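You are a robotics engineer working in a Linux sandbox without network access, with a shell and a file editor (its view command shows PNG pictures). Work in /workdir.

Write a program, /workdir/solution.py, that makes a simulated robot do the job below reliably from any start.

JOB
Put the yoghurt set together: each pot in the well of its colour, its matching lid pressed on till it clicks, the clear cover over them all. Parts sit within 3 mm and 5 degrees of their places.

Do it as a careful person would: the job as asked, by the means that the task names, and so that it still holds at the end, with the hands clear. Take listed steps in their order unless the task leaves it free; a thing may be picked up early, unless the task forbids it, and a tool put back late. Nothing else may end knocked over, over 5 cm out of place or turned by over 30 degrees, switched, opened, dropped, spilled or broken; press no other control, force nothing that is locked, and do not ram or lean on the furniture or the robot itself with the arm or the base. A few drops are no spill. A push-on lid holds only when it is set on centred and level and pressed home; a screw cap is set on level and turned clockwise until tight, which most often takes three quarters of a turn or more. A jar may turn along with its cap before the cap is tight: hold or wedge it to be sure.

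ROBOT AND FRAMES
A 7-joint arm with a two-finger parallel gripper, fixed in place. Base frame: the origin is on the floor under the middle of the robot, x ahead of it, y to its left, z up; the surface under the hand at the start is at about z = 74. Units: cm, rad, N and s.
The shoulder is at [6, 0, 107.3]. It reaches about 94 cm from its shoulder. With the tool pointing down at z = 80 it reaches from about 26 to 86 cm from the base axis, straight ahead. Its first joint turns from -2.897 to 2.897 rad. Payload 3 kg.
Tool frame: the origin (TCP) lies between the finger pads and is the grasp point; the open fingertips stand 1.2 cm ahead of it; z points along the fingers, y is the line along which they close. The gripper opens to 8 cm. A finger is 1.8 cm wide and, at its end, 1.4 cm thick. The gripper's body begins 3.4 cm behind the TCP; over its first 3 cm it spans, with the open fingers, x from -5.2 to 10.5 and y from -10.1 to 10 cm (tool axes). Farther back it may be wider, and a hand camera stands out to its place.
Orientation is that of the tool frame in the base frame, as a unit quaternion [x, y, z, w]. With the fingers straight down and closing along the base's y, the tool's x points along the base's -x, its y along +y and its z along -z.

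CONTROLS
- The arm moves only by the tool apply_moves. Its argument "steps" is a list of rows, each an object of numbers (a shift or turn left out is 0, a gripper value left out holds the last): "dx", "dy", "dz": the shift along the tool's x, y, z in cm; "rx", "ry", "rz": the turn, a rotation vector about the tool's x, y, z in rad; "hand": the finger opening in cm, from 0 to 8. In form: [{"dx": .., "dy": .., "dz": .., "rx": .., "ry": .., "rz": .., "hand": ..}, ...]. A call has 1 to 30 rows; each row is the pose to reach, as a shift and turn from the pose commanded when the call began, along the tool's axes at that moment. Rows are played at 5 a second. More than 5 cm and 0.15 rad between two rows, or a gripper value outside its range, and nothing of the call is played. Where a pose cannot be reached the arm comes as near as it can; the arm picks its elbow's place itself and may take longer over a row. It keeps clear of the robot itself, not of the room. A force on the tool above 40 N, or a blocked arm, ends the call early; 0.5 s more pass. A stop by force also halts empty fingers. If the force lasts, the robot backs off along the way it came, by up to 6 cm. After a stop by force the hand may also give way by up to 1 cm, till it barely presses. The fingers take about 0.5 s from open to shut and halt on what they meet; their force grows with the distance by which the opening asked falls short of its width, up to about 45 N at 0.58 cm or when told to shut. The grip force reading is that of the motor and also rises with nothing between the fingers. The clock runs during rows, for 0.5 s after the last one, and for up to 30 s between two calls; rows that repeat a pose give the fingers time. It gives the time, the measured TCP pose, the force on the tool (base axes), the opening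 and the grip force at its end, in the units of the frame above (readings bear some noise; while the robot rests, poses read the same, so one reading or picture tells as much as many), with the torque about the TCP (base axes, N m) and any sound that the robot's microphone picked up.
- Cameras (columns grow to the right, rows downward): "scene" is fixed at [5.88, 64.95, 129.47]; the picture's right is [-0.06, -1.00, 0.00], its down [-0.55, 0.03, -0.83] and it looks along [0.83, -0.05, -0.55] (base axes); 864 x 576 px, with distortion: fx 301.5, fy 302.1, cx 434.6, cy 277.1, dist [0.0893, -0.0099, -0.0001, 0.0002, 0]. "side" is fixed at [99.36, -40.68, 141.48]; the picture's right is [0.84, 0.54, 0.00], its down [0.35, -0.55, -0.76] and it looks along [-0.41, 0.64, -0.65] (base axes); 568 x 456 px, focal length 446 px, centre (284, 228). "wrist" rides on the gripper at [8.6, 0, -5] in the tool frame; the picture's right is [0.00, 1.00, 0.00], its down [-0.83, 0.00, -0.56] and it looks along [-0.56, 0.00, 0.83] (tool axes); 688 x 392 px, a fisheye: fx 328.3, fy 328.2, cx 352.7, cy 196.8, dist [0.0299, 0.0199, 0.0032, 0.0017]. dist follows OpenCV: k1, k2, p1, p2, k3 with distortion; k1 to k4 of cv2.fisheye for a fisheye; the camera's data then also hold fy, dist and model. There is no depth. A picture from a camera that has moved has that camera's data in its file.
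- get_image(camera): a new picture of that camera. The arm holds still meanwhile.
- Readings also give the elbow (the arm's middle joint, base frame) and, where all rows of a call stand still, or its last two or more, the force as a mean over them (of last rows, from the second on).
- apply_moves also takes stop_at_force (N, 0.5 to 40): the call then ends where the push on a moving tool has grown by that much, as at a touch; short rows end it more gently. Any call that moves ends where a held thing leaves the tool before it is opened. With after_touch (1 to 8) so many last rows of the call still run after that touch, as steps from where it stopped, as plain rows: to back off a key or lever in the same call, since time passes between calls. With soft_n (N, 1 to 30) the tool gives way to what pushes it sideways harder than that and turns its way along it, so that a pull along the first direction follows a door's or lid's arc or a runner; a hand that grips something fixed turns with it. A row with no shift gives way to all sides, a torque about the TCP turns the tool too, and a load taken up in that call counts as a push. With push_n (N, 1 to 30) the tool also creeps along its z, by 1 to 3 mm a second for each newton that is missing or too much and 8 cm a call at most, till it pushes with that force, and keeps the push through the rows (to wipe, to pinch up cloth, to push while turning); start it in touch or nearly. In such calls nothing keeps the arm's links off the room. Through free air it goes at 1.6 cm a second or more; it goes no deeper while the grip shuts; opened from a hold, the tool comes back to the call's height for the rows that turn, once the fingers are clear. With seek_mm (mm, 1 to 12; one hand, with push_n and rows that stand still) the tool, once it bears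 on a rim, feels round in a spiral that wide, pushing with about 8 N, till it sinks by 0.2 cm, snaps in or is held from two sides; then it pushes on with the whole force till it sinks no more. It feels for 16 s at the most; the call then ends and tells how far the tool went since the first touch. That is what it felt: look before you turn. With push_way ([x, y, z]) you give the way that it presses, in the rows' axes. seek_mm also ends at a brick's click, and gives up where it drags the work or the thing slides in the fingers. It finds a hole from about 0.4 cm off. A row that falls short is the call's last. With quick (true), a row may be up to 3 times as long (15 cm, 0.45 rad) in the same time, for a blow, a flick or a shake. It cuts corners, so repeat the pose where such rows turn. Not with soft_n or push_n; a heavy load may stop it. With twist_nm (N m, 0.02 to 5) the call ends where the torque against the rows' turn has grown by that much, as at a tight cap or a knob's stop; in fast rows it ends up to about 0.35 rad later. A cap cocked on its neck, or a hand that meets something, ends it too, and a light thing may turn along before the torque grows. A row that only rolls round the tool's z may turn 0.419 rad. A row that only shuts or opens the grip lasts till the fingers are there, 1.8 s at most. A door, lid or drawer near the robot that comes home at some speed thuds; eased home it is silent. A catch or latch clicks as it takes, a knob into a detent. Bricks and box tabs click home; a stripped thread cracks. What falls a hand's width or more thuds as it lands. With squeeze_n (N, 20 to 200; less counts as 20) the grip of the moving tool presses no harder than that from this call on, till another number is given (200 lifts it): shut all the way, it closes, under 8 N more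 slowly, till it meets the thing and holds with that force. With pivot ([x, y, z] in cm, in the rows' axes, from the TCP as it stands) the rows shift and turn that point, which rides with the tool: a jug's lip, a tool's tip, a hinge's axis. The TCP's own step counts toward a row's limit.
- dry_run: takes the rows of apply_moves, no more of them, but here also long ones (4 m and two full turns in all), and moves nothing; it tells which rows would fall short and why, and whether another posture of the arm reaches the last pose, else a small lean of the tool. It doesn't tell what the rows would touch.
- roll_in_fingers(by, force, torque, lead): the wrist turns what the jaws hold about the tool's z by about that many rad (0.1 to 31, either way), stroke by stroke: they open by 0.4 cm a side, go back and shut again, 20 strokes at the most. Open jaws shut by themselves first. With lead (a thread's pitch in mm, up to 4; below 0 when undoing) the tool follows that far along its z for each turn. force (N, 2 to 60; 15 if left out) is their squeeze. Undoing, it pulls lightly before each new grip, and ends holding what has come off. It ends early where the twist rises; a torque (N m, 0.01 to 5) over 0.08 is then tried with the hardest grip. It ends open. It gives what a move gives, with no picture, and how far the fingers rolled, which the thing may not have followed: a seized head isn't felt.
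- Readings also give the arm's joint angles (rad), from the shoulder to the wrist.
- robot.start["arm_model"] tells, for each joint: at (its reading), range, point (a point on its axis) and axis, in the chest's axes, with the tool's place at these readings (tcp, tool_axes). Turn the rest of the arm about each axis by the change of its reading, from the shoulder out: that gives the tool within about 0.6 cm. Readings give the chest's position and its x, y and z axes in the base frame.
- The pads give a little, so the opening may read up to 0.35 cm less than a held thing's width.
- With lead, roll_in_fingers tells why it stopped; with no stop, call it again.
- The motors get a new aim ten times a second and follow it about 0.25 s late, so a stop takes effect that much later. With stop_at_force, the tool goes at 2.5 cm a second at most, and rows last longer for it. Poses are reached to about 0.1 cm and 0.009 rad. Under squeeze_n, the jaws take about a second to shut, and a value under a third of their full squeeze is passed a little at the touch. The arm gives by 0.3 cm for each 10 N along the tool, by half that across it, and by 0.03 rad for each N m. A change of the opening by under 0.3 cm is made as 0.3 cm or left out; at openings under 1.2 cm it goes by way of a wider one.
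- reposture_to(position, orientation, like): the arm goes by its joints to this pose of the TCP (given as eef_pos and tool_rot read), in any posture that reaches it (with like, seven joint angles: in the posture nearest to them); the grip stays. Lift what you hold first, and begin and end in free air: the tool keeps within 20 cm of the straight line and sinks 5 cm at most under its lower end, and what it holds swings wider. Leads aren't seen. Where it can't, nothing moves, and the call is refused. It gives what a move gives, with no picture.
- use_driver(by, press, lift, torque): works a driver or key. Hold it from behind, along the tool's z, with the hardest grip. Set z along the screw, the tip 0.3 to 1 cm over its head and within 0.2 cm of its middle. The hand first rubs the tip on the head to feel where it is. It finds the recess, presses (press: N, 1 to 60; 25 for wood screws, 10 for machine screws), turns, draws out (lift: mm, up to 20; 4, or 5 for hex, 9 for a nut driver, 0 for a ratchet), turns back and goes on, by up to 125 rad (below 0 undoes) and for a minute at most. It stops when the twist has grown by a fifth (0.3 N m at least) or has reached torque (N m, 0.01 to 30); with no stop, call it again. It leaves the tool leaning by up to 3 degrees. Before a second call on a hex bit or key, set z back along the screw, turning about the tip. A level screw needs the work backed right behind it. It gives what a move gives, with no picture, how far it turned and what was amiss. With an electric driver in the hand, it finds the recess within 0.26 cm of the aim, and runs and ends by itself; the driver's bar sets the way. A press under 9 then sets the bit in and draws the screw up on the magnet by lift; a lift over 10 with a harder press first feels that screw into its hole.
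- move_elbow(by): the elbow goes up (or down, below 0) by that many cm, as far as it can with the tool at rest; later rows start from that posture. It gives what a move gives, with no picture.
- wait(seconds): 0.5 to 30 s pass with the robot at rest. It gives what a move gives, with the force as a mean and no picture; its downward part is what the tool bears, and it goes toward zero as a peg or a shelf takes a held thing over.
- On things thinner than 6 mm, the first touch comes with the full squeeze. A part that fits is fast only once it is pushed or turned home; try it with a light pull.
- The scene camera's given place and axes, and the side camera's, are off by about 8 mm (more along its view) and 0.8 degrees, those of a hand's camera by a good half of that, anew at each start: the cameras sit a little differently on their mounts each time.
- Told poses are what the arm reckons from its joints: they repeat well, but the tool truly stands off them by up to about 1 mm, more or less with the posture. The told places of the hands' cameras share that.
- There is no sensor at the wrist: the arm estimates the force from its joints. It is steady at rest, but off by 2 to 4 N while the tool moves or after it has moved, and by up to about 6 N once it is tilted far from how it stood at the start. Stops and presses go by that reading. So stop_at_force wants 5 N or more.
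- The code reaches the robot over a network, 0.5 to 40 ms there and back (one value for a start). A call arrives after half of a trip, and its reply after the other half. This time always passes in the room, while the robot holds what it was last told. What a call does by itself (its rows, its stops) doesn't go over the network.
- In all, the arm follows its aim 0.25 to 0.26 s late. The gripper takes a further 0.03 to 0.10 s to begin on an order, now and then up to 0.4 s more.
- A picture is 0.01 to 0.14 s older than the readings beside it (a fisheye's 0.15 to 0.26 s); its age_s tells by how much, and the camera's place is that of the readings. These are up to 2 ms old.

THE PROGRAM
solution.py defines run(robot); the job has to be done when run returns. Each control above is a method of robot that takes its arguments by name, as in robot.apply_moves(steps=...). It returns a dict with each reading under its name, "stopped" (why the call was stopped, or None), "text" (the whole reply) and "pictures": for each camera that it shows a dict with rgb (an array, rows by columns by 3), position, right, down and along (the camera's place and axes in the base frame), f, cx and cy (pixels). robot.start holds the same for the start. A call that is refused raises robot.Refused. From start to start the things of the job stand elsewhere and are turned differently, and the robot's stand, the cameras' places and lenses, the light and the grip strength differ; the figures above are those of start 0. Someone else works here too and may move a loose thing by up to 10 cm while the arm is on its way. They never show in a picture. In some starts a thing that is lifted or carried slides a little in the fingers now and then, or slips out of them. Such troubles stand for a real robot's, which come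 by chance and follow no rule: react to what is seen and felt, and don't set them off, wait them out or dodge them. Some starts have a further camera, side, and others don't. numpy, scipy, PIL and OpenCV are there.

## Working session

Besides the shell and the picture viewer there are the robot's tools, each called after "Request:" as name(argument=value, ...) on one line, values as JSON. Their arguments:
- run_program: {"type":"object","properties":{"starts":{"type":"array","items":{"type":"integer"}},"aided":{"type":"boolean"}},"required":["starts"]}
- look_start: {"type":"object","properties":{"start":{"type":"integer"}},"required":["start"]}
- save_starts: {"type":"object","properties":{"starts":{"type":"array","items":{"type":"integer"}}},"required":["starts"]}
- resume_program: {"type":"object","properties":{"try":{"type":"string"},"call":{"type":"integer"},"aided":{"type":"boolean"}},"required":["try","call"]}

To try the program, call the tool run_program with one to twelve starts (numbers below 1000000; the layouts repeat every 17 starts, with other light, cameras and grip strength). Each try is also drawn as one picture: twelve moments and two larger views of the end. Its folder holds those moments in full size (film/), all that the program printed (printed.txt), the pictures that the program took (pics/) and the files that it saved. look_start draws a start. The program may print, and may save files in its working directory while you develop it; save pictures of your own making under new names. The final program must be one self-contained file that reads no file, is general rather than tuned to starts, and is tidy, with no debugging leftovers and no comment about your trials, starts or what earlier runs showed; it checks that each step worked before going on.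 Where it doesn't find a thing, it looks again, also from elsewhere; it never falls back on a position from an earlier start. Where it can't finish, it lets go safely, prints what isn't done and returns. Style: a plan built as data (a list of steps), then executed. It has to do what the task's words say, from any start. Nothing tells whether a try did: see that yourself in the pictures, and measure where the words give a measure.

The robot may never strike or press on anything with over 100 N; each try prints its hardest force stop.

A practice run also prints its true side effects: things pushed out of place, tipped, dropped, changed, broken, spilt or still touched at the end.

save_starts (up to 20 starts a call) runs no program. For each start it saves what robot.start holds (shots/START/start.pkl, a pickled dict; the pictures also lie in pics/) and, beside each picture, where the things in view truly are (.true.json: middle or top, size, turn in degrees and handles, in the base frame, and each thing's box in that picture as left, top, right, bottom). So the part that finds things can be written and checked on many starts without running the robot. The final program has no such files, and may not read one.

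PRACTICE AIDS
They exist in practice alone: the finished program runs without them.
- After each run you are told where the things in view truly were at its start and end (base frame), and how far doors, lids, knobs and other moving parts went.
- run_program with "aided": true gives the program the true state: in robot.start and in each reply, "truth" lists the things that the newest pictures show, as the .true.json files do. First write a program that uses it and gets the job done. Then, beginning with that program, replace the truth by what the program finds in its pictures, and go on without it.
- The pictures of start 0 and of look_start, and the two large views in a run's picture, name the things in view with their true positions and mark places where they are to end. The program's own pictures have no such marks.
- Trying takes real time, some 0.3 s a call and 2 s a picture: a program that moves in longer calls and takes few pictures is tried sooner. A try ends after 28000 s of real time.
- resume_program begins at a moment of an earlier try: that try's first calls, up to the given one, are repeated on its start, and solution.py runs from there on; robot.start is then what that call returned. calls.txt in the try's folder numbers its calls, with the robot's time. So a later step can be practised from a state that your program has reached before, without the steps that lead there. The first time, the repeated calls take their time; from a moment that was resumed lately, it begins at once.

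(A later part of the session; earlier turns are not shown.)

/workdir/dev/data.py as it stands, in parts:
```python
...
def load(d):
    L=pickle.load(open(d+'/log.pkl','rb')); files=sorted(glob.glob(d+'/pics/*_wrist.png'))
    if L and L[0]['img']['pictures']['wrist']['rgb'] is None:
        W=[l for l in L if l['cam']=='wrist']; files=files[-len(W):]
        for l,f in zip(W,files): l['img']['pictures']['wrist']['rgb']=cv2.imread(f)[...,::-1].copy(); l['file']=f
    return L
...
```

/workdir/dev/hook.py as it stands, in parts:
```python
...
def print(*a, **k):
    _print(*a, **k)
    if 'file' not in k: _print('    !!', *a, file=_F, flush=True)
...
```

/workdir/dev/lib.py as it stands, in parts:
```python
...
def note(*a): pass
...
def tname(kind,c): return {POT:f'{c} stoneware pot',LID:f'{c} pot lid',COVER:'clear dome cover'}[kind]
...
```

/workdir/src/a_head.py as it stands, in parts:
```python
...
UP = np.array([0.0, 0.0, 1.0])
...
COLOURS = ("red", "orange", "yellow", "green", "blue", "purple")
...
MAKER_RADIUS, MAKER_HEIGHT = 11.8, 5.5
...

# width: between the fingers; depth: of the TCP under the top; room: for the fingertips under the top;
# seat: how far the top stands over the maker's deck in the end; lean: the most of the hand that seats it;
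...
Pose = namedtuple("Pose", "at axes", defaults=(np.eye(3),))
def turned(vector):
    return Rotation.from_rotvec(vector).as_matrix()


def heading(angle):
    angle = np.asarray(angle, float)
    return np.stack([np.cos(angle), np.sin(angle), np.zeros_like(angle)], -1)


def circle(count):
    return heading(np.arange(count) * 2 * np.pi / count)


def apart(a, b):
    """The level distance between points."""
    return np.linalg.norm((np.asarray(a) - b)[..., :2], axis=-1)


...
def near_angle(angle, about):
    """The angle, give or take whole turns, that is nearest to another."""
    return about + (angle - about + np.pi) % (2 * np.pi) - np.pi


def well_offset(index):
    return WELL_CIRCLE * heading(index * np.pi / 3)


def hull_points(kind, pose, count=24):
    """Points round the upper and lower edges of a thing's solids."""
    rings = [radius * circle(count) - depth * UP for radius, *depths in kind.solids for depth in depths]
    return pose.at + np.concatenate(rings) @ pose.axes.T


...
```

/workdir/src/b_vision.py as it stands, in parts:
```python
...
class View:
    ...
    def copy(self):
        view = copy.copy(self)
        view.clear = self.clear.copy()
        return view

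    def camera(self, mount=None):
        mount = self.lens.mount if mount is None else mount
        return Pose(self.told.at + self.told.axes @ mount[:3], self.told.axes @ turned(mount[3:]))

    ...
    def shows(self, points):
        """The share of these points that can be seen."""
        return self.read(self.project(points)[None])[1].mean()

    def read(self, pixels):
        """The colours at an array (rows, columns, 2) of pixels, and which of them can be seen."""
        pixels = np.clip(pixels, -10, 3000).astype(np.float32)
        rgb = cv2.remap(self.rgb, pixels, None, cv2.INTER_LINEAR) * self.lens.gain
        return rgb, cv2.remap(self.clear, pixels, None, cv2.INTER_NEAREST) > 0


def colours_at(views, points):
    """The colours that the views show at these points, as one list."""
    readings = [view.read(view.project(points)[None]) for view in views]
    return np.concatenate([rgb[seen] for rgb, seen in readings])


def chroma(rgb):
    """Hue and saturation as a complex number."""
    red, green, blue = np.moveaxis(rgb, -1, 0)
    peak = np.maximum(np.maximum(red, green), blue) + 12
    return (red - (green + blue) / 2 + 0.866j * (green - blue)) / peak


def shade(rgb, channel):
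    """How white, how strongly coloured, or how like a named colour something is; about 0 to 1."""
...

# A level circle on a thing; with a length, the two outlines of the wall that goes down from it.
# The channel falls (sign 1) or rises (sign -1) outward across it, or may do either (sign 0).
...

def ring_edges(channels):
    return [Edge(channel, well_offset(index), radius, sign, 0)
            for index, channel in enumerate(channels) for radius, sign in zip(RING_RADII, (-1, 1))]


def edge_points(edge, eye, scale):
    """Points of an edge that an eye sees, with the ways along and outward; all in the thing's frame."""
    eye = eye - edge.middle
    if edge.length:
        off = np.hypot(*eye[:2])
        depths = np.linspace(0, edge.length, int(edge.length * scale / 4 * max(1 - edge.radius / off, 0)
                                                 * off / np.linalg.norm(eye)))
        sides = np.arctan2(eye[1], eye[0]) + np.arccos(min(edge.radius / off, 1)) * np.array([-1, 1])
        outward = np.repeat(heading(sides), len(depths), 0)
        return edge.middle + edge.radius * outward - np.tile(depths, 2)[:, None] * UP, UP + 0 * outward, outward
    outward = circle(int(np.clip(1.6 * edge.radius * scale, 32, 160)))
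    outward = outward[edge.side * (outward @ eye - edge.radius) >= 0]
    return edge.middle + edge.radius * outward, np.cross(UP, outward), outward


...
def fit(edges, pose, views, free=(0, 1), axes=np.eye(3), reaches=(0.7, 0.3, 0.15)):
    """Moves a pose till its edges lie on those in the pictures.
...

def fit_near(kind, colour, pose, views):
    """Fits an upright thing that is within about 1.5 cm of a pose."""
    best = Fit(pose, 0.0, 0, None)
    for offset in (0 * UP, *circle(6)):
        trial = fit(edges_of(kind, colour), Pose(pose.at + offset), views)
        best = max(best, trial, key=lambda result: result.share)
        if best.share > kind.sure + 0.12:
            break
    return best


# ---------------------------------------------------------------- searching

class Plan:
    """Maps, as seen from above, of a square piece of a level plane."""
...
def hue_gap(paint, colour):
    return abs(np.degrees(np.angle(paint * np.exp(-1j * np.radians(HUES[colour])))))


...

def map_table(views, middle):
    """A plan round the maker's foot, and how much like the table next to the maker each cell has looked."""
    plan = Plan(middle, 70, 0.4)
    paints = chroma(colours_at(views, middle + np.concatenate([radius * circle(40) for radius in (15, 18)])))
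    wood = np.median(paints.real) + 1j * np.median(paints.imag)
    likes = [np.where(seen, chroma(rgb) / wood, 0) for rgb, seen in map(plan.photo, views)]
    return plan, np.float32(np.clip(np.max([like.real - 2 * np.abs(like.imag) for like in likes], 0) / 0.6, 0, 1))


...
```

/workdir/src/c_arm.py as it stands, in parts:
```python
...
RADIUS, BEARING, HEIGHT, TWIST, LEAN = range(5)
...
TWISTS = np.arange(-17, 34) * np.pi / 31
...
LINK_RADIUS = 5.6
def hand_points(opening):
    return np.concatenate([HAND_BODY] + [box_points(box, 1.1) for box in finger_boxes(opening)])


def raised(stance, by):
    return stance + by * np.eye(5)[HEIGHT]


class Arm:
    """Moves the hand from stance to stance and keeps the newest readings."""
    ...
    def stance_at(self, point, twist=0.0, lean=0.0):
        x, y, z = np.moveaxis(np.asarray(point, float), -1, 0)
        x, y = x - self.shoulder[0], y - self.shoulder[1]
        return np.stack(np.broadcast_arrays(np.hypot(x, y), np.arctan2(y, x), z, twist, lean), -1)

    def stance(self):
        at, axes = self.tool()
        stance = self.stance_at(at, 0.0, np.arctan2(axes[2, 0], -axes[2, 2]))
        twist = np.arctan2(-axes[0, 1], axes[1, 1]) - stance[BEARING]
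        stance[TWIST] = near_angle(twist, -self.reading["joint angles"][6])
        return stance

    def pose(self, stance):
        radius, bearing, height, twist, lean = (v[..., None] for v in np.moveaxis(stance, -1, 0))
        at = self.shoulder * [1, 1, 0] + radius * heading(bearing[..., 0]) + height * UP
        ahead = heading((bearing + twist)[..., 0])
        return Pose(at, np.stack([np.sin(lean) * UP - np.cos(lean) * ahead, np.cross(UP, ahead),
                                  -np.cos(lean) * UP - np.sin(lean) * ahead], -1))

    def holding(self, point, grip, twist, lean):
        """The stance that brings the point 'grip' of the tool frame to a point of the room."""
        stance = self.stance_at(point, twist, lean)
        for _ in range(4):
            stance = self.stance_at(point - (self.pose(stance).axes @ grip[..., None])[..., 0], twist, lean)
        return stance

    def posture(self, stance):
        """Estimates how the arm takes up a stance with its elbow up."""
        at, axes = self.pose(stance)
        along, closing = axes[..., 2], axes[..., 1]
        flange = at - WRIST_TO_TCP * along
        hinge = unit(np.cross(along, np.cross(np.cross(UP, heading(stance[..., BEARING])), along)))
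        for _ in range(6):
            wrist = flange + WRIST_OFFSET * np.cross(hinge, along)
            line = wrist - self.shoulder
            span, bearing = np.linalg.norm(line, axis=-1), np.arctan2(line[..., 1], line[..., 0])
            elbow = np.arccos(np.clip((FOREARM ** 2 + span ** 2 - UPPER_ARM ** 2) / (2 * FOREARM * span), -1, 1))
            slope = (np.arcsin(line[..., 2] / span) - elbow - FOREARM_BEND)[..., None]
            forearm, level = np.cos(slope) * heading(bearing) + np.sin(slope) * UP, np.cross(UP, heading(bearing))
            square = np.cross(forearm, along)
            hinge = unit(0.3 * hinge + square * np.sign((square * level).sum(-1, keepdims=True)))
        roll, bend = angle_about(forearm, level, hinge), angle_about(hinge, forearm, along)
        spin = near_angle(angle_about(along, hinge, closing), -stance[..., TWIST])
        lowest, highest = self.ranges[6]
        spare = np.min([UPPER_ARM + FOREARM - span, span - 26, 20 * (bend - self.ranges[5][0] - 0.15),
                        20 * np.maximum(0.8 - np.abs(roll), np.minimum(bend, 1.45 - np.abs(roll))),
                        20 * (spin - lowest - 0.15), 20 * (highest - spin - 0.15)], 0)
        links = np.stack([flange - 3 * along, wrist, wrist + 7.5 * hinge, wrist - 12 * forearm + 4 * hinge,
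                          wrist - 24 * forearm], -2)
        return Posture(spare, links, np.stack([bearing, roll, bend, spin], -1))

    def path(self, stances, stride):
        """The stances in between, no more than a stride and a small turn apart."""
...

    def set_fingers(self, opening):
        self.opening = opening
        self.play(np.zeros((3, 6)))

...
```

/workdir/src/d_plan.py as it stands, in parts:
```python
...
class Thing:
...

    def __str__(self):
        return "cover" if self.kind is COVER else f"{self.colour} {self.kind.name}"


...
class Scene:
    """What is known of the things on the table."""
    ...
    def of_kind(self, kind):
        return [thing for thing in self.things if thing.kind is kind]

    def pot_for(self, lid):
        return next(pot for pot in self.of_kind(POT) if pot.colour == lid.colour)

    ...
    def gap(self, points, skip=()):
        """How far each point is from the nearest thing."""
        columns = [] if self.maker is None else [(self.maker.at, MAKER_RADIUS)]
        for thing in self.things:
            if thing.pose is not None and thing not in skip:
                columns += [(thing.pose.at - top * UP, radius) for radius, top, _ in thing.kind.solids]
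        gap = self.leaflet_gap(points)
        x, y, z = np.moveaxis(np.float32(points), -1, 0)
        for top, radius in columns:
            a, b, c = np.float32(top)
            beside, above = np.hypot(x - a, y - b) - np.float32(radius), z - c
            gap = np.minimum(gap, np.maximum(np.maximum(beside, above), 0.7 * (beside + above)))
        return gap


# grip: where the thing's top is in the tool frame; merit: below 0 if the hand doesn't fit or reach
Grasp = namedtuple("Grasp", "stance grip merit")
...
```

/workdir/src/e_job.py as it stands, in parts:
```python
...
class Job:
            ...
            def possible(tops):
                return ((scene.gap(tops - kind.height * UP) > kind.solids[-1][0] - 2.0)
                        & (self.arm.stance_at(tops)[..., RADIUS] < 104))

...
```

View /workdir/v/a.png

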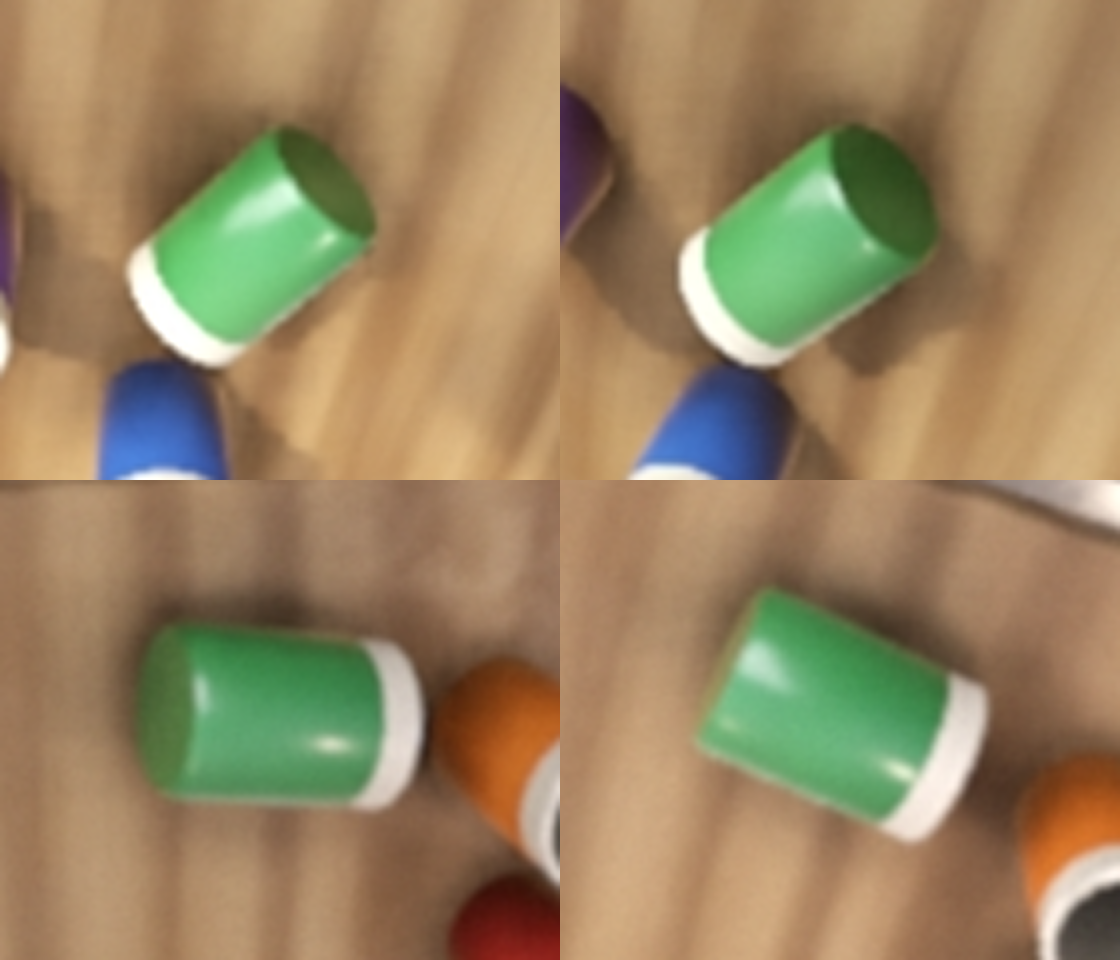

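```bash
cd /workdir; python3 - <<'E'
p='src/b_vision.py'; s=open(p).read()
a=s.index('# A level circle on a thing'); b=s.index('def ring_edges')
s=s[:a]+'''# A circle on a thing; with a length, the two outlines of the wall that goes down from it.
# side: it shows where the wall at it faces the camera (1), faces away (-1), or all round (0).
# The channel falls (sign 1) or rises (sign -1) across it, outward or down the wall, or does either (sign 0).
# eyes: the heights, over the thing's top, from which it shows.
Edge = namedtuple("Edge", "channel middle radius sign side eyes length", defaults=((-np.inf, np.inf), 0.0))
Trace = namedtuple("Trace", "view points pixels normals tried")
Fit = namedtuple("Fit", "pose share count mount")  # share and count: of outline points that are met


def edges_of(kind, colour):
    above, below = (lambda z: (z, np.inf)), (lambda z: (-np.inf, z))
    if kind is POT:  # the mouth, the rim, the collar's lower edge, the wall and the foot
        return [Edge("white", 0 * UP, 2.14, -1, 0, above(1.5)), Edge("white", -0.1 * UP, 2.44, 0, -1, above(1.5)),
                Edge("white", -0.1 * UP, 2.46, -1, 1, below(1.5)), Edge("coloured", -1.22 * UP, 2.47, -1, 1),
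                Edge("white", -0.3 * UP, 2.49, 0, 0, length=6.4), Edge(colour, -6.73 * UP, 2.49, 1, 1, above(-8)),
                Edge(colour, -6.9 * UP, 2.4, 1, -1, below(-8))]
    if kind is LID:  # the top, the wall and the lower edge
        return [Edge(colour, -0.07 * UP, 2.76, 1, -1, above(0)), Edge(colour, -0.07 * UP, 2.78, -1, 1, below(0)),
                Edge(colour, -0.2 * UP, 2.8, 1, 0, length=1.3), Edge(colour, -1.5 * UP, 2.8, 1, 1, above(-1.5)),
                Edge(colour, -1.5 * UP, 2.8, 1, -1, below(-1.5))]
    return [Edge("teal", -0.12 * UP, 1.78, 1, 0),  # the knob's head, the shoulder and the band at the foot
            Edge("coloured", -2.8 * UP, 10.88, -1, -1),
            Edge("teal", -9.2 * UP, 10.94, -1, -1), Edge("teal", -9.25 * UP, 11.4, 1, -1)]


'''+s[b:]
s=s.replace('''    eye = eye - edge.middle
    if edge.length:''','''    shown, eye = edge.eyes[0] < eye[2] <= edge.eyes[1], eye - edge.middle
    if edge.length:''')
s=s.replace('''    outward = outward[edge.side * (outward @ eye - edge.radius) >= 0]
    return edge.middle + edge.radius * outward, np.cross(UP, outward), outward''','''    outward = outward[shown & (edge.side * (outward @ eye - edge.radius) >= 0)]
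    return edge.middle + edge.radius * outward, np.cross(UP, outward), 0 * outward - UP if edge.side > 0 else outward''')
a=s.index('def fit_near'); b=s.index('# ---------------------------------------------------------------- searching')
s=s[:a]+'''def fit_near(kind, colour, pose, views):
    """Fits a thing that has been shifted or turned a little from a pose, keeping its height and tilt."""
    best = Fit(pose, 0.0, 0, None)
    for offset in (0 * UP, *circle(6)):
        trial = fit(edges_of(kind, colour), Pose(pose.at + offset, pose.axes), views,
                    (0, 1) if is_level(pose) else (0, 1, 5))
        best = max(best, trial, key=lambda result: result.share)
        if best.share > kind.sure + 0.12:
            break
    return best


'''+s[b:]
s=s.replace('''def map_table(''','''def find_fallen(kind, colour, views, middle, half, possible):
    """Searches the space over a square of the table for a thing that may lie any way up; gives the best Fit."""
    def blur(image, width):
        return cv2.GaussianBlur(image, (0, 0), width / plans[0].cell)

    plans, scores = [Plan(middle + height * UP, half, 0.5) for height in np.arange(0.8, 21, 1.2)], []
    for plan in plans:
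        likes = [np.where(seen, shade(rgb, colour).clip(0, 0.7), np.nan) for rgb, seen in map(plan.photo, views)]
        likes = np.nan_to_num([like - np.median(np.nan_to_num(like)) for like in likes]).astype(np.float32)
        scores.append(np.sort([blur(like, 1.3) - 0.6 * blur(like, 4) for like in likes], 0)[-2] * possible(plan.points))
    scores = np.array(scores)
    tops = (scores == ndimage.maximum_filter(scores, (7, 9, 9))) & (scores > 0.04)
    tilts = [(0, 0), (np.pi, 0)] + [(tilt, way) for tilt, count in ((np.pi / 2, 12), (0.7, 6))
                                    for way in np.arange(count) * 2 * np.pi / count]
    best = Fit(None, 0.0, 0, None)
    for level, *cell in np.argwhere(tops)[np.argsort(-scores[tops])[:4]]:
        blob = plans[level].points[tuple(cell)]
        near = sorted(views, key=lambda view: (-view.shows(blob + 4 * circle(8)), apart(view.camera().at, blob)))[:2]
        for tilt, way in tilts:
            axes = tilted(tilt, way)
            trial = fit(edges_of(kind, colour), Pose(blob + kind.heart * axes[:, 2], axes), near, range(5), axes,
                        (1.2, 0.6, 0.3, 0.15))
            paint = chroma(colours_at(near, (trial.pose.at - kind.heart * trial.pose.axes[:, 2])[None])).sum()
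            if trial.count > 40 and trial.share > best.share and hue_gap(paint, colour) < 30:
                best = trial
        note("fallen", colour, blob, scores[level][tuple(cell)], best.share, best.count, best.pose and best.pose.at)
        if best.share > kind.sure + 0.15:
            break
    return best


def map_table(''')
open(p,'w').write(s)

p='src/a_head.py'; s=open(p).read()
a=s.index('# width: between'); b=s.index('Pose = ')
s=s[:a]+'''
@dataclass(frozen=True, eq=False)
class Kind:
    """The measures of a kind of thing. Depths are taken down from its top."""
    name: str
    height: float
    solids: tuple  # upright cylinders: radius, upper depth, lower depth
    heart: float  # the depth of the middle of its coloured part
    width: float  # between the fingers
    depth: float  # of the TCP
    room: float  # the greatest depth for the fingertips
    seat: float  # how far its top stands over the maker's deck in the end
    lean: float  # the most that the hand may lean as it seats it
    hover: float  # its height over the seat while it is lined up
    sure: float  # the share of its outline that a picture has to show


POT = Kind("pot", 7.0, ((2.5, 0.0, 7.0),), heart=4.1, width=5.0, depth=1.0, room=4.5,
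           seat=4.8, lean=0.35, hover=8.8, sure=0.55)
LID = Kind("lid", 1.5, ((2.8, 0.0, 1.5),), heart=0.7, width=5.6, depth=0.0, room=1.2,
           seat=5.2, lean=0.35, hover=5.6, sure=0.66)
COVER = Kind("cover", 9.8, ((1.8, 0.0, 2.3), (11.4, 2.3, 9.8)), heart=0.8, width=3.6, depth=0.5, room=2.0,
             seat=8.8, lean=0.85, hover=8.0, sure=0.42)

'''+s[b:]
s=s.replace('''def well_offset''','''def tilted(tilt, way):
    """The axes of a thing whose top is tipped by an angle toward a heading."""
    return turned(tilt * heading(way + np.pi / 2))


def tilt_of(pose):
    return np.arccos(np.clip(pose.axes[2, 2], -1, 1))


def is_level(pose):
    """Whether a thing stands about upright or about upside down."""
    return np.sin(tilt_of(pose)) < 0.2


def well_offset''')
open(p,'w').write(s)

p='src/c_arm.py'; s=open(p).read()
s=s.replace('''    def set_fingers(''','''    def lift_elbow(self):
        """Brings the elbow back up if it has swung aside, which would use up the first joint's range."""
        _, shoulder, swivel, *_ = self.reading["joint angles"]
        if abs(np.sin(shoulder) * np.sin(swivel)) > 0.17:
            self.reading = self.robot.move_elbow(by=20)

    def set_fingers(''')
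open(p,'w').write(s)

p='src/d_plan.py'; s=open(p).read()
s=s.replace('''                columns += [(thing.pose.at - top * UP, radius) for radius, top, _ in thing.kind.solids]''','''                columns += thing.columns()''')
s=s.replace('''    def __str__(self):''','''    def columns(self):
        """Upright cylinders (middle of the top, radius) that hold it."""
        if tilt_of(self.pose) < 0.05:
            return [(self.pose.at - top * UP, radius) for radius, top, _ in self.kind.solids]
        points = hull_points(self.kind, self.pose)
        top = np.r_[points[:, :2].mean(0), points[:, 2].max()]
        return [(top, apart(points, top).max())]

    def __str__(self):''')
a=s.index('# grip: where the thing')
s=s[:a]+'''# grip: the thing's pose in the tool frame; merit: below 0 if the hand doesn't fit or reach
Grasp = namedtuple("Grasp", "stance grip merit")
Transfer = namedtuple("Transfer", "start end worth")
NO_TRANSFER = Transfer(None, None, -np.inf)
APPROACH, FINGER_PLAY = 7.0, 1.4
LEANS = (-0.85, 1.15)


def upright_lean(grip):
    """The hand's lean at which a thing in this grip is upright."""
    return np.arctan2(grip.axes[0, 2], -grip.axes[2, 2])


def grip_on(thing, upright, short):
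    """A grip near the end that faces the hand; short: how far the TCP stops before the thing's axis."""
    kind, flipped = thing.kind, np.cos(upright) < 0
    depth = kind.depth + (0.8 if kind is POT and tilt_of(thing.pose) > 0.5 else 0.0)
    depth = min(depth, kind.room - 1.2 * abs(np.cos(upright)) - abs(np.sin(upright)))
    axes = turned([0, np.pi - upright, 0])
    return Pose(axes @ [-short, 0, kind.height - depth if flipped else depth], axes)


class Planner:
    """Chooses grasps and routes that keep the hand clear of things and within the arm's reach."""

    def __init__(self, arm, scene):
        self.arm, self.scene = arm, scene

    def clearance(self, stances, hand, load=np.zeros((0, 3)), skip=()):
        """How far hand, load, wrist and forearm stay from things. The table's height is known the best."""
        scene, (at, axes), links = self.scene, self.arm.pose(stances), self.arm.posture(stances).links
        points = at[..., None, :] + np.concatenate([hand, load]) @ np.swapaxes(axes, -1, -2)
        return np.min([scene.gap(points, skip).min(-1), 6 * (points[..., :len(hand), 2].min(-1) - scene.table),
                       np.minimum(scene.gap(links, skip), links[..., 2] - scene.table).min(-1) - LINK_RADIUS], 0)

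    def backed_off(self, stance, distance):
        at, axes = self.arm.pose(stance)
        return self.arm.stance_at(at - distance * axes[..., 2], stance[..., TWIST], stance[..., LEAN])

    def stances_round(self, pose, grip):
        """The stances in which the hand has this grip on a thing with this pose."""
        arm, tilt, upright = self.arm, tilt_of(pose), upright_lean(grip)
        if is_level(pose):
            return arm.holding(pose.at, grip.at, TWISTS, near_angle(upright + np.pi * round(tilt / np.pi), 0))
        way = np.arctan2(pose.axes[1, 2], pose.axes[0, 2])
        turns = np.array([[0, 0, 0, way + np.pi, upright - tilt], [0, 0, 0, way, upright + tilt]])
        stances = arm.stance_at(pose.at - arm.pose(turns).axes @ grip.at, 0.0, near_angle(turns[:, LEAN], 0))
        stances[:, TWIST] = near_angle(turns[:, TWIST] - stances[:, BEARING], TWISTS.mean())
        return stances

    def best_grasp(self, thing, poses, grip, skip=(), twist=None):
        """The best way to have the hand round the thing, in one of these poses, with this grip."""
        stances = np.concatenate([self.stances_round(pose, grip) for pose in poses])
        spare = self.arm.posture(stances).spare
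        usable = (spare > 0.2) & (stances[:, LEAN] > LEANS[0]) & (stances[:, LEAN] < LEANS[1])
        clear = np.full(len(stances), -9.0)
        if usable.any():
            hand = hand_points(thing.kind.width + FINGER_PLAY)
            backs = (0, APPROACH / 2, APPROACH) if np.abs(stances[usable, LEAN]).max() > 0.05 else (0,)
            clear[usable] = np.min([self.clearance(self.backed_off(stances[usable], back), hand, skip=(thing, *skip))
                                    for back in backs], 0)
        merit = np.minimum(clear, 1.4 + 0.1 * clear.clip(0, 4)) * (0.7 + 0.15 * spare.clip(0, 2))
        turn = np.abs(stances[:, TWIST] - (self.arm.stance()[TWIST] if twist is None else twist))
        best = np.argmax(merit - 0.06 * turn)
        return Grasp(stances[best], grip, merit[best])

    def under(self, thing):
        """What the thing is set onto."""
        return (self.scene.pot_for(thing),) if thing.kind is LID else ()

    def transfer(self, thing, goals, most_lean=np.pi):
        """The best pair of grasps, here and in one of the goal poses, with one grip."""
        best, skip = NO_TRANSFER, self.under(thing)
        usual = 0.5 if thing.kind is COVER else 0.0
        if tilt_of(thing.pose) < 0.2:
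            options = [(lean, short) for lean in np.arange(-2, 11) / 10 for short in (0, 0.5, 0.9)[:1 + 2 * (lean > 0.7)]]
        else:
            options = [(lean, 0.0) for lean in np.arange(-31, 32) / 10]
        for upright, short in sorted(options, key=lambda option: abs(option[0] - usual) + option[1]):
            if abs(upright) > most_lean or (short and best.worth > 0):
                continue
            grip = grip_on(thing, upright, short)
            start = self.best_grasp(thing, [thing.pose], grip, skip)
            end = start if start.merit <= 0 else self.best_grasp(thing, goals, grip, skip, start.stance[TWIST])
            if end.merit > 0:
                cost = 1.2 * max(abs(start.stance[LEAN] - usual), abs(end.stance[LEAN] - usual)) + short
                worth = min(start.merit, end.merit) + 0.1 * max(start.merit, end.merit) - cost
                best = max(best, Transfer(start, end, worth), key=lambda transfer: transfer.worth)
            if best.worth > 1.43 - 1.2 * abs(upright - usual) and tilt_of(thing.pose) < 0.2:
                break
        return best

    def free_spots(self, thing):
        """Places on the table, within reach, where the thing could be set down; the best first."""
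        scene, radius = self.scene, thing.kind.solids[-1][0]
        spots = Plan([*scene.maker.at[:2], scene.table], 60, 1.5).points.reshape(-1, 3)
        inside = -(spots[:, :2] @ scene.ground[:, :2].T + scene.ground[:, 2]).max(1)
        out = self.arm.stance_at(spots)[:, RADIUS]
        room = scene.gap(spots, (thing,)) - radius
        worth = np.minimum(room, 7) - 0.12 * apart(spots, thing.columns()[0][0]) - 0.5 * np.maximum(out - 75, 0)
        worth[(inside < radius - 0.5) | (room < 1.5) | (out < 36) | (out > (82 if thing.kind is COVER else 79))] = -np.inf
        chosen = []
        while len(chosen) < 8 and worth.max() > -np.inf:
            chosen.append(spots[np.argmax(worth)])
            worth[apart(spots, chosen[-1]) < 6] = -np.inf
        return chosen

    def route(self, start, end, load, floor):
        """Waypoints to the end: up to a clear height no less than floor, across, and down."""
        arm, hand, ends = self.arm, hand_points(self.arm.opening), np.array([start, end])
        wanted = np.clip(self.clearance(ends, hand, load).min() - 0.1, 0.8, 2.0)
        ease = min(0.1, arm.posture(ends).spare.min() - 0.3)
        nearest = ends[:, RADIUS].min()
        hubs = [(radius, kept) for kept in (1, 0) for radius in (nearest, nearest - 7, nearest - 14, 64) if radius >= 30]
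        best = -np.inf, None
        for rise in (0, 2, 4, 7, 11, 16, 22):
            for hub in (None, *hubs):
                way = ends[[0, 1] if hub is None else [0, 0, 1, 1]]
                way[:, HEIGHT] = np.maximum(way[:, HEIGHT], floor + rise)
                if hub is not None:
                    way[1:3, RADIUS], way[1:3, LEAN] = hub[0], hub[1] * way[1:3, LEAN]
                if arm.posture(arm.path([start, *way, end], 2.5)).spare.min() < ease:
                    continue
                margin = self.clearance(arm.path(way, 2.5), hand, load).min() - wanted
                if margin >= 0:
                    return [*way, end]
                best = max(best, (margin, [*way, end]), key=lambda entry: entry[0])
        return best[1] if best[0] > -wanted else None
'''
open(p,'w').write(s)
E
cat > dev/t_plan.py <<'E'
from lib import *
TT=pickle.load(open('/workdir/dev/truth.pkl','rb'))
class R: start=pickle.load(open('/workdir/shots/0/start.pkl','rb'))
def scene_of(s):
    T=TT[s]; _,_,at,ax,cols=pickle.load(open(f'/workdir/dev/cal{s}.pkl','rb'))
    things=[Thing(k,c,Pose(top(T[tname(k,c)]))) for k in (POT,LID) for c in COLOURS]+[Thing(COVER,'teal',Pose(top(T['clear dome cover'])))]
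    t=T['leaflet']; a=np.radians(t['yaw']+90); p=np.array(t['centre'])-9.15*heading(a); p[2]=74
    sc=Scene(things,74,Pose(at,ax),cols,Pose(p,turned(a*UP)))
    sc.ground=ConvexHull(np.concatenate([hull_points(t.kind,t.pose) for t in things]+[at+MAKER_RADIUS*circle(24)])[:,:2]).equations
    return sc
def routes(P,t,tr,here,hover):
    arm=P.arm; arm.opening=t.kind.width+1.4
    r1=P.route(here,P.backed_off(tr.start.stance,7),np.zeros((0,3)),87)
    keep,t.pose=t.pose,None; arm.opening=t.kind.width
    r2=P.route(tr.start.stance,raised(tr.end.stance,hover),hull_points(t.kind,tr.start.grip),82.5+t.kind.height); t.pose=keep
    return ('' if r1 else ' NOWAY1')+('' if r2 else ' NOWAY2')
if __name__=='__main__':
  for s in map(int,sys.argv[1:]):
    sc=scene_of(s); arm=Arm(R); P=Planner(arm,sc); msg=[]; t0=time.time(); here=np.array([50,.5,100,3.1,.5])
    for kind in (POT,LID,COVER):
        todo=sc.of_kind(kind)
        while todo:
            t=min(todo,key=lambda t:arm.stance_at(t.pose.at)[0]); todo.remove(t)
            a,b,w=tr=P.transfer(t,[Pose(sc.seat(t))],kind.lean)
            if w<1.0: msg.append(f'{t} r={arm.stance_at(t.pose.at)[0]:.0f} w={w:.1f}'+(f' lean={a.stance[4]:.1f} m={a.merit:.1f},{b.merit:.1f}' if a else ''))
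            if w<0.4:
                opts=[(P.transfer(t,[Pose(sp+kind.height*UP)]),sp+kind.height*UP) for sp in P.free_spots(t)]
                tr,sp=max(opts,key=lambda o:o[0][2]); a,b,w=tr
                msg[-1]+=f' FETCH w={w:.1f}'
                if a:
                    msg[-1]+=f' {a.stance.round(1)} {b.stance.round(1)} m={a.merit:.1f},{b.merit:.1f} d={apart(sp,t.pose.at):.0f}'+routes(P,t,tr,here,4); t.pose=Pose(sp); here=P.backed_off(b.stance,7)
                    tr=P.transfer(t,[Pose(sc.seat(t))],kind.lean); msg[-1]+=' then %.1f'%tr[2]
            if tr.start:
                r=routes(P,t,tr,here,kind.hover); here=P.backed_off(tr.end.stance,7)
                if r: msg.append(str(t)+r)
            t.pose=Pose(sc.seat(t))
    print(s,'; '.join(msg),'t=%.0f'%(time.time()-t0))
E
cd dev; python3 t_plan.py $(seq 0 16)
```

```text
0 green pot r=89 w=-inf FETCH w=0.6 [89.4  1.  80.   3.   0.7] [74.6  1.  80.   3.1  0.7] m=1.3,1.8 d=15 then 1.8 t=2
1 green lid r=86 w=-inf FETCH w=-0.4 [85.5 -0.3 75.8  2.5  0.5] [59.1 -0.2 75.8  2.9  0.5] m=0.0,1.6 d=27 NOWAY2 then 1.7; green lid NOWAY1 t=4
2  t=1
3 red pot NOWAY2; yellow lid r=27 w=0.3 lean=0.3 m=0.5,1.6 FETCH w=0.3 [27.3  0.3 75.7 -0.8  0.3] [38.4 -0.4 75.7 -0.2  0.3] m=0.5,1.6 d=26 NOWAY1 NOWAY2 then 1.7; red lid NOWAY1 NOWAY2 t=5
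4  t=2
5 green pot r=90 w=-inf FETCH w=0.4 [90.1  1.1 80.   3.1  0.9] [54.4  1.  80.   1.8  0.9] m=1.3,1.8 d=37 then 1.8 t=2
6 green pot r=89 w=-inf FETCH w=-0.9 [88.4  1.1 80.   2.4  1. ] [74.2  1.2 80.   2.   1. ] m=0.6,1.8 d=16 then 1.8 t=4
7  t=1
8  t=1
9 green lid r=58 w=0.8 lean=-0.2 m=0.9,1.6 t=2
10  t=1
11  t=1
12  t=1
13  t=1
14  t=1
15 orange pot r=87 w=-inf FETCH w=0.3 [87.1  0.5 80.   3.1  0.5] [73.7  0.7 80.   2.2  0.5] m=0.7,1.8 d=22 then 1.8; yellow lid r=84 w=1.0 lean=0.3 m=1.2,1.6 t=3
16  t=1
```

```bash
cd /workdir; python3 - <<'E'
p='src/c_arm.py'; s=open(p).read()
s=s.replace("span - 26,","span - 22,")
open(p,'w').write(s)
p='src/d_plan.py'; s=open(p).read()
s=s.replace("spare = self.arm.posture(stances).spare\n","spare = self.arm.posture(np.array([stances, self.backed_off(stances, APPROACH),\n                                           raised(stances, 6), raised(stances, 11)])).spare.min(0)\n")
open(p,'w').write(s)
E
cd dev; cat > t.py <<'E'
from t_plan import *
sc=scene_of(1); arm=Arm(R); P=Planner(arm,sc)
t=[t for t in sc.things if str(t)=='green lid'][0]
for o in sc.things:
    if o is not t and o.kind is not COVER: o.pose=Pose(sc.seat(o))
print(TWISTS[36:].round(1))
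for le in (.4,.5,.6,.7,.8):
    g=grip_on(t,le,0); st=P.stances_round(t.pose,g)[36:]
    print(le,'spare',arm.posture(st).spare.round(1)); print('    clear',P.clearance(st,hand_points(7),skip=(t,)).round(1))
print(TT[3]['red stoneware pot'],TT[3]['red pot lid'],TT[3]['yellow pot lid'])
E
python3 t.py; python3 t_plan.py 3 9
```

```text
[1.9 2.  2.1 2.2 2.3 2.4 2.5 2.6 2.7 2.8 2.9 3.  3.1 3.2 3.3]
0.4 spare [-3.6 -2.9 -2.3 -1.7 -1.2 -0.7 -0.3 -0.   0.3  0.5  0.6  0.7  0.8  0.7  0.6]
    clear [-0.   0.1  0.1 -0.  -0.   0.1  0.4 -0.  -0.8 -1.4 -1.4 -1.9 -2.3 -2.3 -2.4]
0.5 spare [-3.3 -2.5 -1.8 -1.1 -0.5  0.1  0.5  0.9  1.2  1.4  1.6  1.8  1.8  1.8 -0.7]
    clear [-0.5 -0.4 -0.4 -0.5 -0.5 -0.3  0.  -0.6 -1.2 -1.9 -1.9 -2.1 -2.5 -2.6 -2.6]
0.6 spare [-3.1 -2.2 -1.3 -0.5  0.1  0.6  1.1  1.5  1.8  2.1  2.3  2.5  2.6  1.4 -3.5]
    clear [-0.9 -0.8 -0.8 -0.9 -0.9 -0.7 -0.4 -1.3 -1.5 -2.4 -2.5 -2.5 -2.7 -2.8 -2.6]
0.7 spare [-3.1 -2.  -1.  -0.1  0.5  1.   1.4  1.8  2.   2.3  2.5  2.8  3.1 -2.3 -8.4]
    clear [-1.2 -1.1 -1.1 -1.2 -1.2 -0.9 -0.8 -1.8 -2.  -2.6 -3.1 -3.1 -3.1 -3.1 -2.7]
0.8 spare [-3.1 -1.9 -0.8  0.1  0.7  1.2  1.6  1.9  2.   2.   3.2  2.1  3.3  2.1  3.2]
    clear [-1.6 -1.6 -1.9 -2.1 -1.6 -1.6 -1.7 -2.1 -2.7 -2.8 -3.4 -3.7 -3.7 -3.3 -2.7]
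{'name': 'red stoneware pot', 'centre': [27.9, 24.1, 77.5], 'size': [5.0, 5.0, 7.0], 'yaw': 91.0, 'tilt': 0, 'foot_top_z': [74.0, 81.0]} {'name': 'red pot lid', 'centre': [34.5, -5.6, 74.7], 'size': [5.6, 5.6, 1.5], 'yaw': 173.0, 'tilt': 0, 'foot_top_z': [74.0, 75.5]} {'name': 'yellow pot lid', 'centre': [32.0, 8.3, 74.7], 'size': [5.6, 5.6, 1.5], 'yaw': 81.0, 'tilt': 0, 'foot_top_z': [74.0, 75.5]}
3 yellow lid r=27 w=0.8 lean=0.2 m=0.9,1.6 t=1
9 green lid r=58 w=0.8 lean=-0.2 m=0.9,1.6 t=2
```

```bash
cd /workdir; python3 - <<'E'
p='src/d_plan.py'; s=open(p).read()
s=s.replace('''Transfer = namedtuple("Transfer", "start end worth")
NO_TRANSFER = Transfer(None, None, -np.inf)''','''# goal: the pose in which the thing is set down; worth: the merit less the cost of leaning
Transfer = namedtuple("Transfer", "start goal merit worth")
NO_TRANSFER = Transfer(None, None, -np.inf, -np.inf)
TIGHT, TOO_TIGHT = 0.3, -0.3  # merits''')
a=s.index('    def transfer('); b=s.index('    def free_spots')
s=s[:a]+'''    def transfer(self, thing, goals, most_lean=np.pi, skip=()):
        """The best way to grasp the thing so that it can be set down in one of the goal poses."""
        best, skip, standing = NO_TRANSFER, (*self.under(thing), *skip), tilt_of(thing.pose) < 0.2
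        usual = 0.5 if thing.kind is COVER else 0.0
        if standing:
            options = [(lean / 10, 0.0) for lean in range(-2, 11)] + [(lean, 0.6) for lean in (0.8, 0.9, 1.0)]
        else:
            options = [(lean / 10, 0.0) for lean in range(-31, 32)]
        for upright, short in sorted(options, key=lambda option: abs(option[0] - usual) + option[1]):
            if abs(upright) > most_lean or (standing and best.worth > 1.55 - 1.2 * abs(upright - usual) - short):
                continue
            grip = grip_on(thing, upright, short)
            start = self.best_grasp(thing, [thing.pose], grip, skip)
            if start.merit > TOO_TIGHT:
                end = self.best_grasp(thing, goals, grip, skip, start.stance[TWIST])
                merit = min(start.merit, end.merit)
                cost = 1.2 * max(abs(start.stance[LEAN] - usual), abs(end.stance[LEAN] - usual)) + short
                worth = merit + 0.1 * max(start.merit, end.merit) - cost - 2 * (merit < TIGHT)
                if merit > TOO_TIGHT and worth > best.worth:
                    best = Transfer(start, carried(self.arm.pose(end.stance), grip), merit, worth)
        return best

    def parking(self, thing, skip=(), avoid=None):
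        """The best way to stand the thing on a free spot of the table."""
        spots = self.free_spots(thing, avoid)
        return self.transfer(thing, [Pose(spot + thing.kind.height * UP) for spot in spots], skip=skip) \\
            if spots else NO_TRANSFER

'''+s[b:]
s=s.replace("def free_spots(self, thing):","def free_spots(self, thing, avoid):")
s=s.replace('''        chosen = []
''','''        if avoid is not None:
            worth[apart(spots, avoid) < radius + 16] = -np.inf
        chosen = []
''')
s=s.replace('''        best = np.argmax(merit - 0.06 * turn)''','''        best = np.argmax(merit - 0.06 * turn - 0.005 * np.abs(stances[:, BEARING] - stances[0, BEARING]) * 70)''')
open(p,'w').write(s)
p='src/a_head.py'; s=open(p).read()
s=s.replace('''def tilted(''','''def carried(frame, pose):
    """A pose that is given in a frame, in the room."""
    return Pose(frame.at + frame.axes @ pose.at, frame.axes @ pose.axes)


def seen_from(frame, pose):
    """A pose that is given in the room, in a frame."""
    return Pose((pose.at - frame.at) @ frame.axes, frame.axes.T @ pose.axes)


def tilted(''')
open(p,'w').write(s)
E
cd dev; cat > t_lying.py <<'E'
from t_plan import *
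rng=np.random.default_rng(0); out=[]
for s in range(17):
  for k in range(4):
    sc=scene_of(s); arm=Arm(R); P=Planner(arm,sc)
    pots=sorted(sc.of_kind(POT),key=lambda t:arm.stance_at(t.pose.at)[0]); i=rng.integers(6); t=pots[i]
    for o in pots[:i]: o.pose=Pose(sc.seat(o))
    home=t.pose.at.copy()
    while 1:
        way=rng.uniform(0,2*np.pi); m=home+rng.uniform(2,10)*heading(rng.uniform(0,7)); m[2]=76.5
        ax=tilted(np.pi/2,way); t.pose=Pose(m+3.5*ax[:,2],ax)
        if sc.gap(hull_points(POT,t.pose),(t,)).min()>0: break
    t0=time.time(); tr=P.parking(t); st=arm.stance_at(m)
    msg=f'{s} r={st[0]:.0f} way={near_angle(way-st[1],0):.1f} m={tr.merit:.1f}'
    if tr.start:
        e=P.best_grasp(t,[tr.goal],tr.start.grip)
        msg+=f' {tr.start.stance[3:].round(1)} -> {e.stance[[0,3,4]].round(1)}'+routes(P,t,namedtuple('X','start end')(tr.start,e),np.array([50,st[1],105,0,0]),4)
    if tr.merit<.3: msg+=' alone %.1f'%P.parking(t,skip=sc.things).merit
    out.append(tr.merit)
    if tr.merit<.3 or 'NOWAY' in msg or k==0: print(msg,'t=%.0f'%(time.time()-t0))
print(np.mean(np.array(out)>.3))
E
python3 t_lying.py
```

```text
0 r=91 way=0.7 m=-inf alone -inf t=0
0 r=63 way=-2.0 m=-inf alone -inf t=1
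0 r=96 way=-0.9 m=-inf alone -inf t=0
0 r=81 way=-2.6 m=-inf alone -inf t=0
1 r=45 way=1.3 m=1.6 [1.2 0.8] -> [38.5  1.4 -0.8] t=1
1 r=69 way=-3.0 m=-inf alone -inf t=1
1 r=73 way=2.0 m=-inf alone -inf t=1
2 r=70 way=-1.8 m=1.6 [-1.8  0.8] -> [75.9 -0.6 -0.8] t=1
2 r=88 way=0.6 m=-inf alone -inf t=0
2 r=72 way=-0.0 m=-inf alone -inf t=1
3 r=49 way=-1.7 m=1.6 [ 1.5 -0.6] -> [36.6 -0.1  1. ] t=1
3 r=49 way=0.2 m=-inf alone 1.8 t=1
3 r=70 way=-0.3 m=-inf alone -inf t=1
3 r=51 way=-0.4 m=-inf alone 1.8 t=1
4 r=88 way=-0.4 m=-inf alone -inf t=1
4 r=76 way=-0.8 m=-inf alone -inf t=1
5 r=51 way=-2.7 m=-inf alone -inf t=1
5 r=67 way=-2.8 m=-inf alone -inf t=1
5 r=55 way=-1.4 m=-inf alone -inf t=1
5 r=82 way=-2.1 m=-inf alone -inf t=1
6 r=85 way=-1.6 m=-inf alone -inf t=0
6 r=83 way=2.2 m=-inf alone -inf t=1
6 r=73 way=-3.0 m=-inf alone -inf t=1
6 r=75 way=-1.1 m=-inf alone -inf t=1
7 r=65 way=1.2 m=1.2 [1.2 0.8] -> [53.3  1.3 -0.8] t=1
7 r=50 way=-1.8 m=-inf alone 1.8 t=2
7 r=63 way=2.5 m=-inf alone -inf t=1
7 r=50 way=2.2 m=-inf alone -inf t=1
8 r=67 way=2.5 m=1.8 [-0.7 -0.5] -> [62.8  1.2  1.1] t=1
8 r=85 way=1.5 m=-inf alone -inf t=0
9 r=33 way=1.6 m=1.6 [1.6 0.8] -> [58.6  1.9 -0.8] t=1
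9 r=41 way=2.0 m=-inf alone -inf t=1
10 r=76 way=1.6 m=-inf alone -inf t=1
10 r=71 way=-1.2 m=-inf alone -inf t=1
10 r=83 way=-2.0 m=-inf alone -inf t=0
11 r=75 way=0.4 m=-inf alone -inf t=0
11 r=85 way=2.7 m=0.2 [2.7 0.8] -> [55.7  1.2 -0.8] alone 1.6 t=1
11 r=78 way=2.7 m=0.3 [-0.4 -0.6] -> [44.7  0.4  1. ] alone 1.6 t=1
12 r=67 way=2.6 m=-inf alone 1.8 t=1
12 r=64 way=2.9 m=-inf alone -inf t=1
13 r=84 way=-2.5 m=-0.1 [ 0.6 -0.5] -> [75.3  1.7  1.1] alone 1.8 t=1
13 r=48 way=-1.7 m=-inf alone 1.8 t=2
13 r=76 way=-0.4 m=-inf alone -inf t=1
14 r=76 way=0.2 m=-inf alone -inf t=1
14 r=42 way=-2.8 m=-inf alone -inf t=1
14 r=80 way=-0.3 m=-inf alone -inf t=1
14 r=80 way=-2.0 m=-inf alone 1.6 t=1
15 r=69 way=-1.4 m=1.8 [-1.4  0.9] -> [73.6 -0.6 -0.7] t=1
15 r=67 way=-0.4 m=-inf alone -inf t=1
15 r=90 way=1.6 m=-inf alone -inf t=0
16 r=46 way=1.6 m=-inf alone 1.8 t=1
16 r=50 way=-2.8 m=-inf alone -inf t=1
16 r=68 way=-2.9 m=-inf alone -inf t=1
16 r=50 way=1.1 m=-0.2 [1.1 0.8] -> [48.2  1.3 -0.8] alone 1.8 t=1
0.3088235294117647
```

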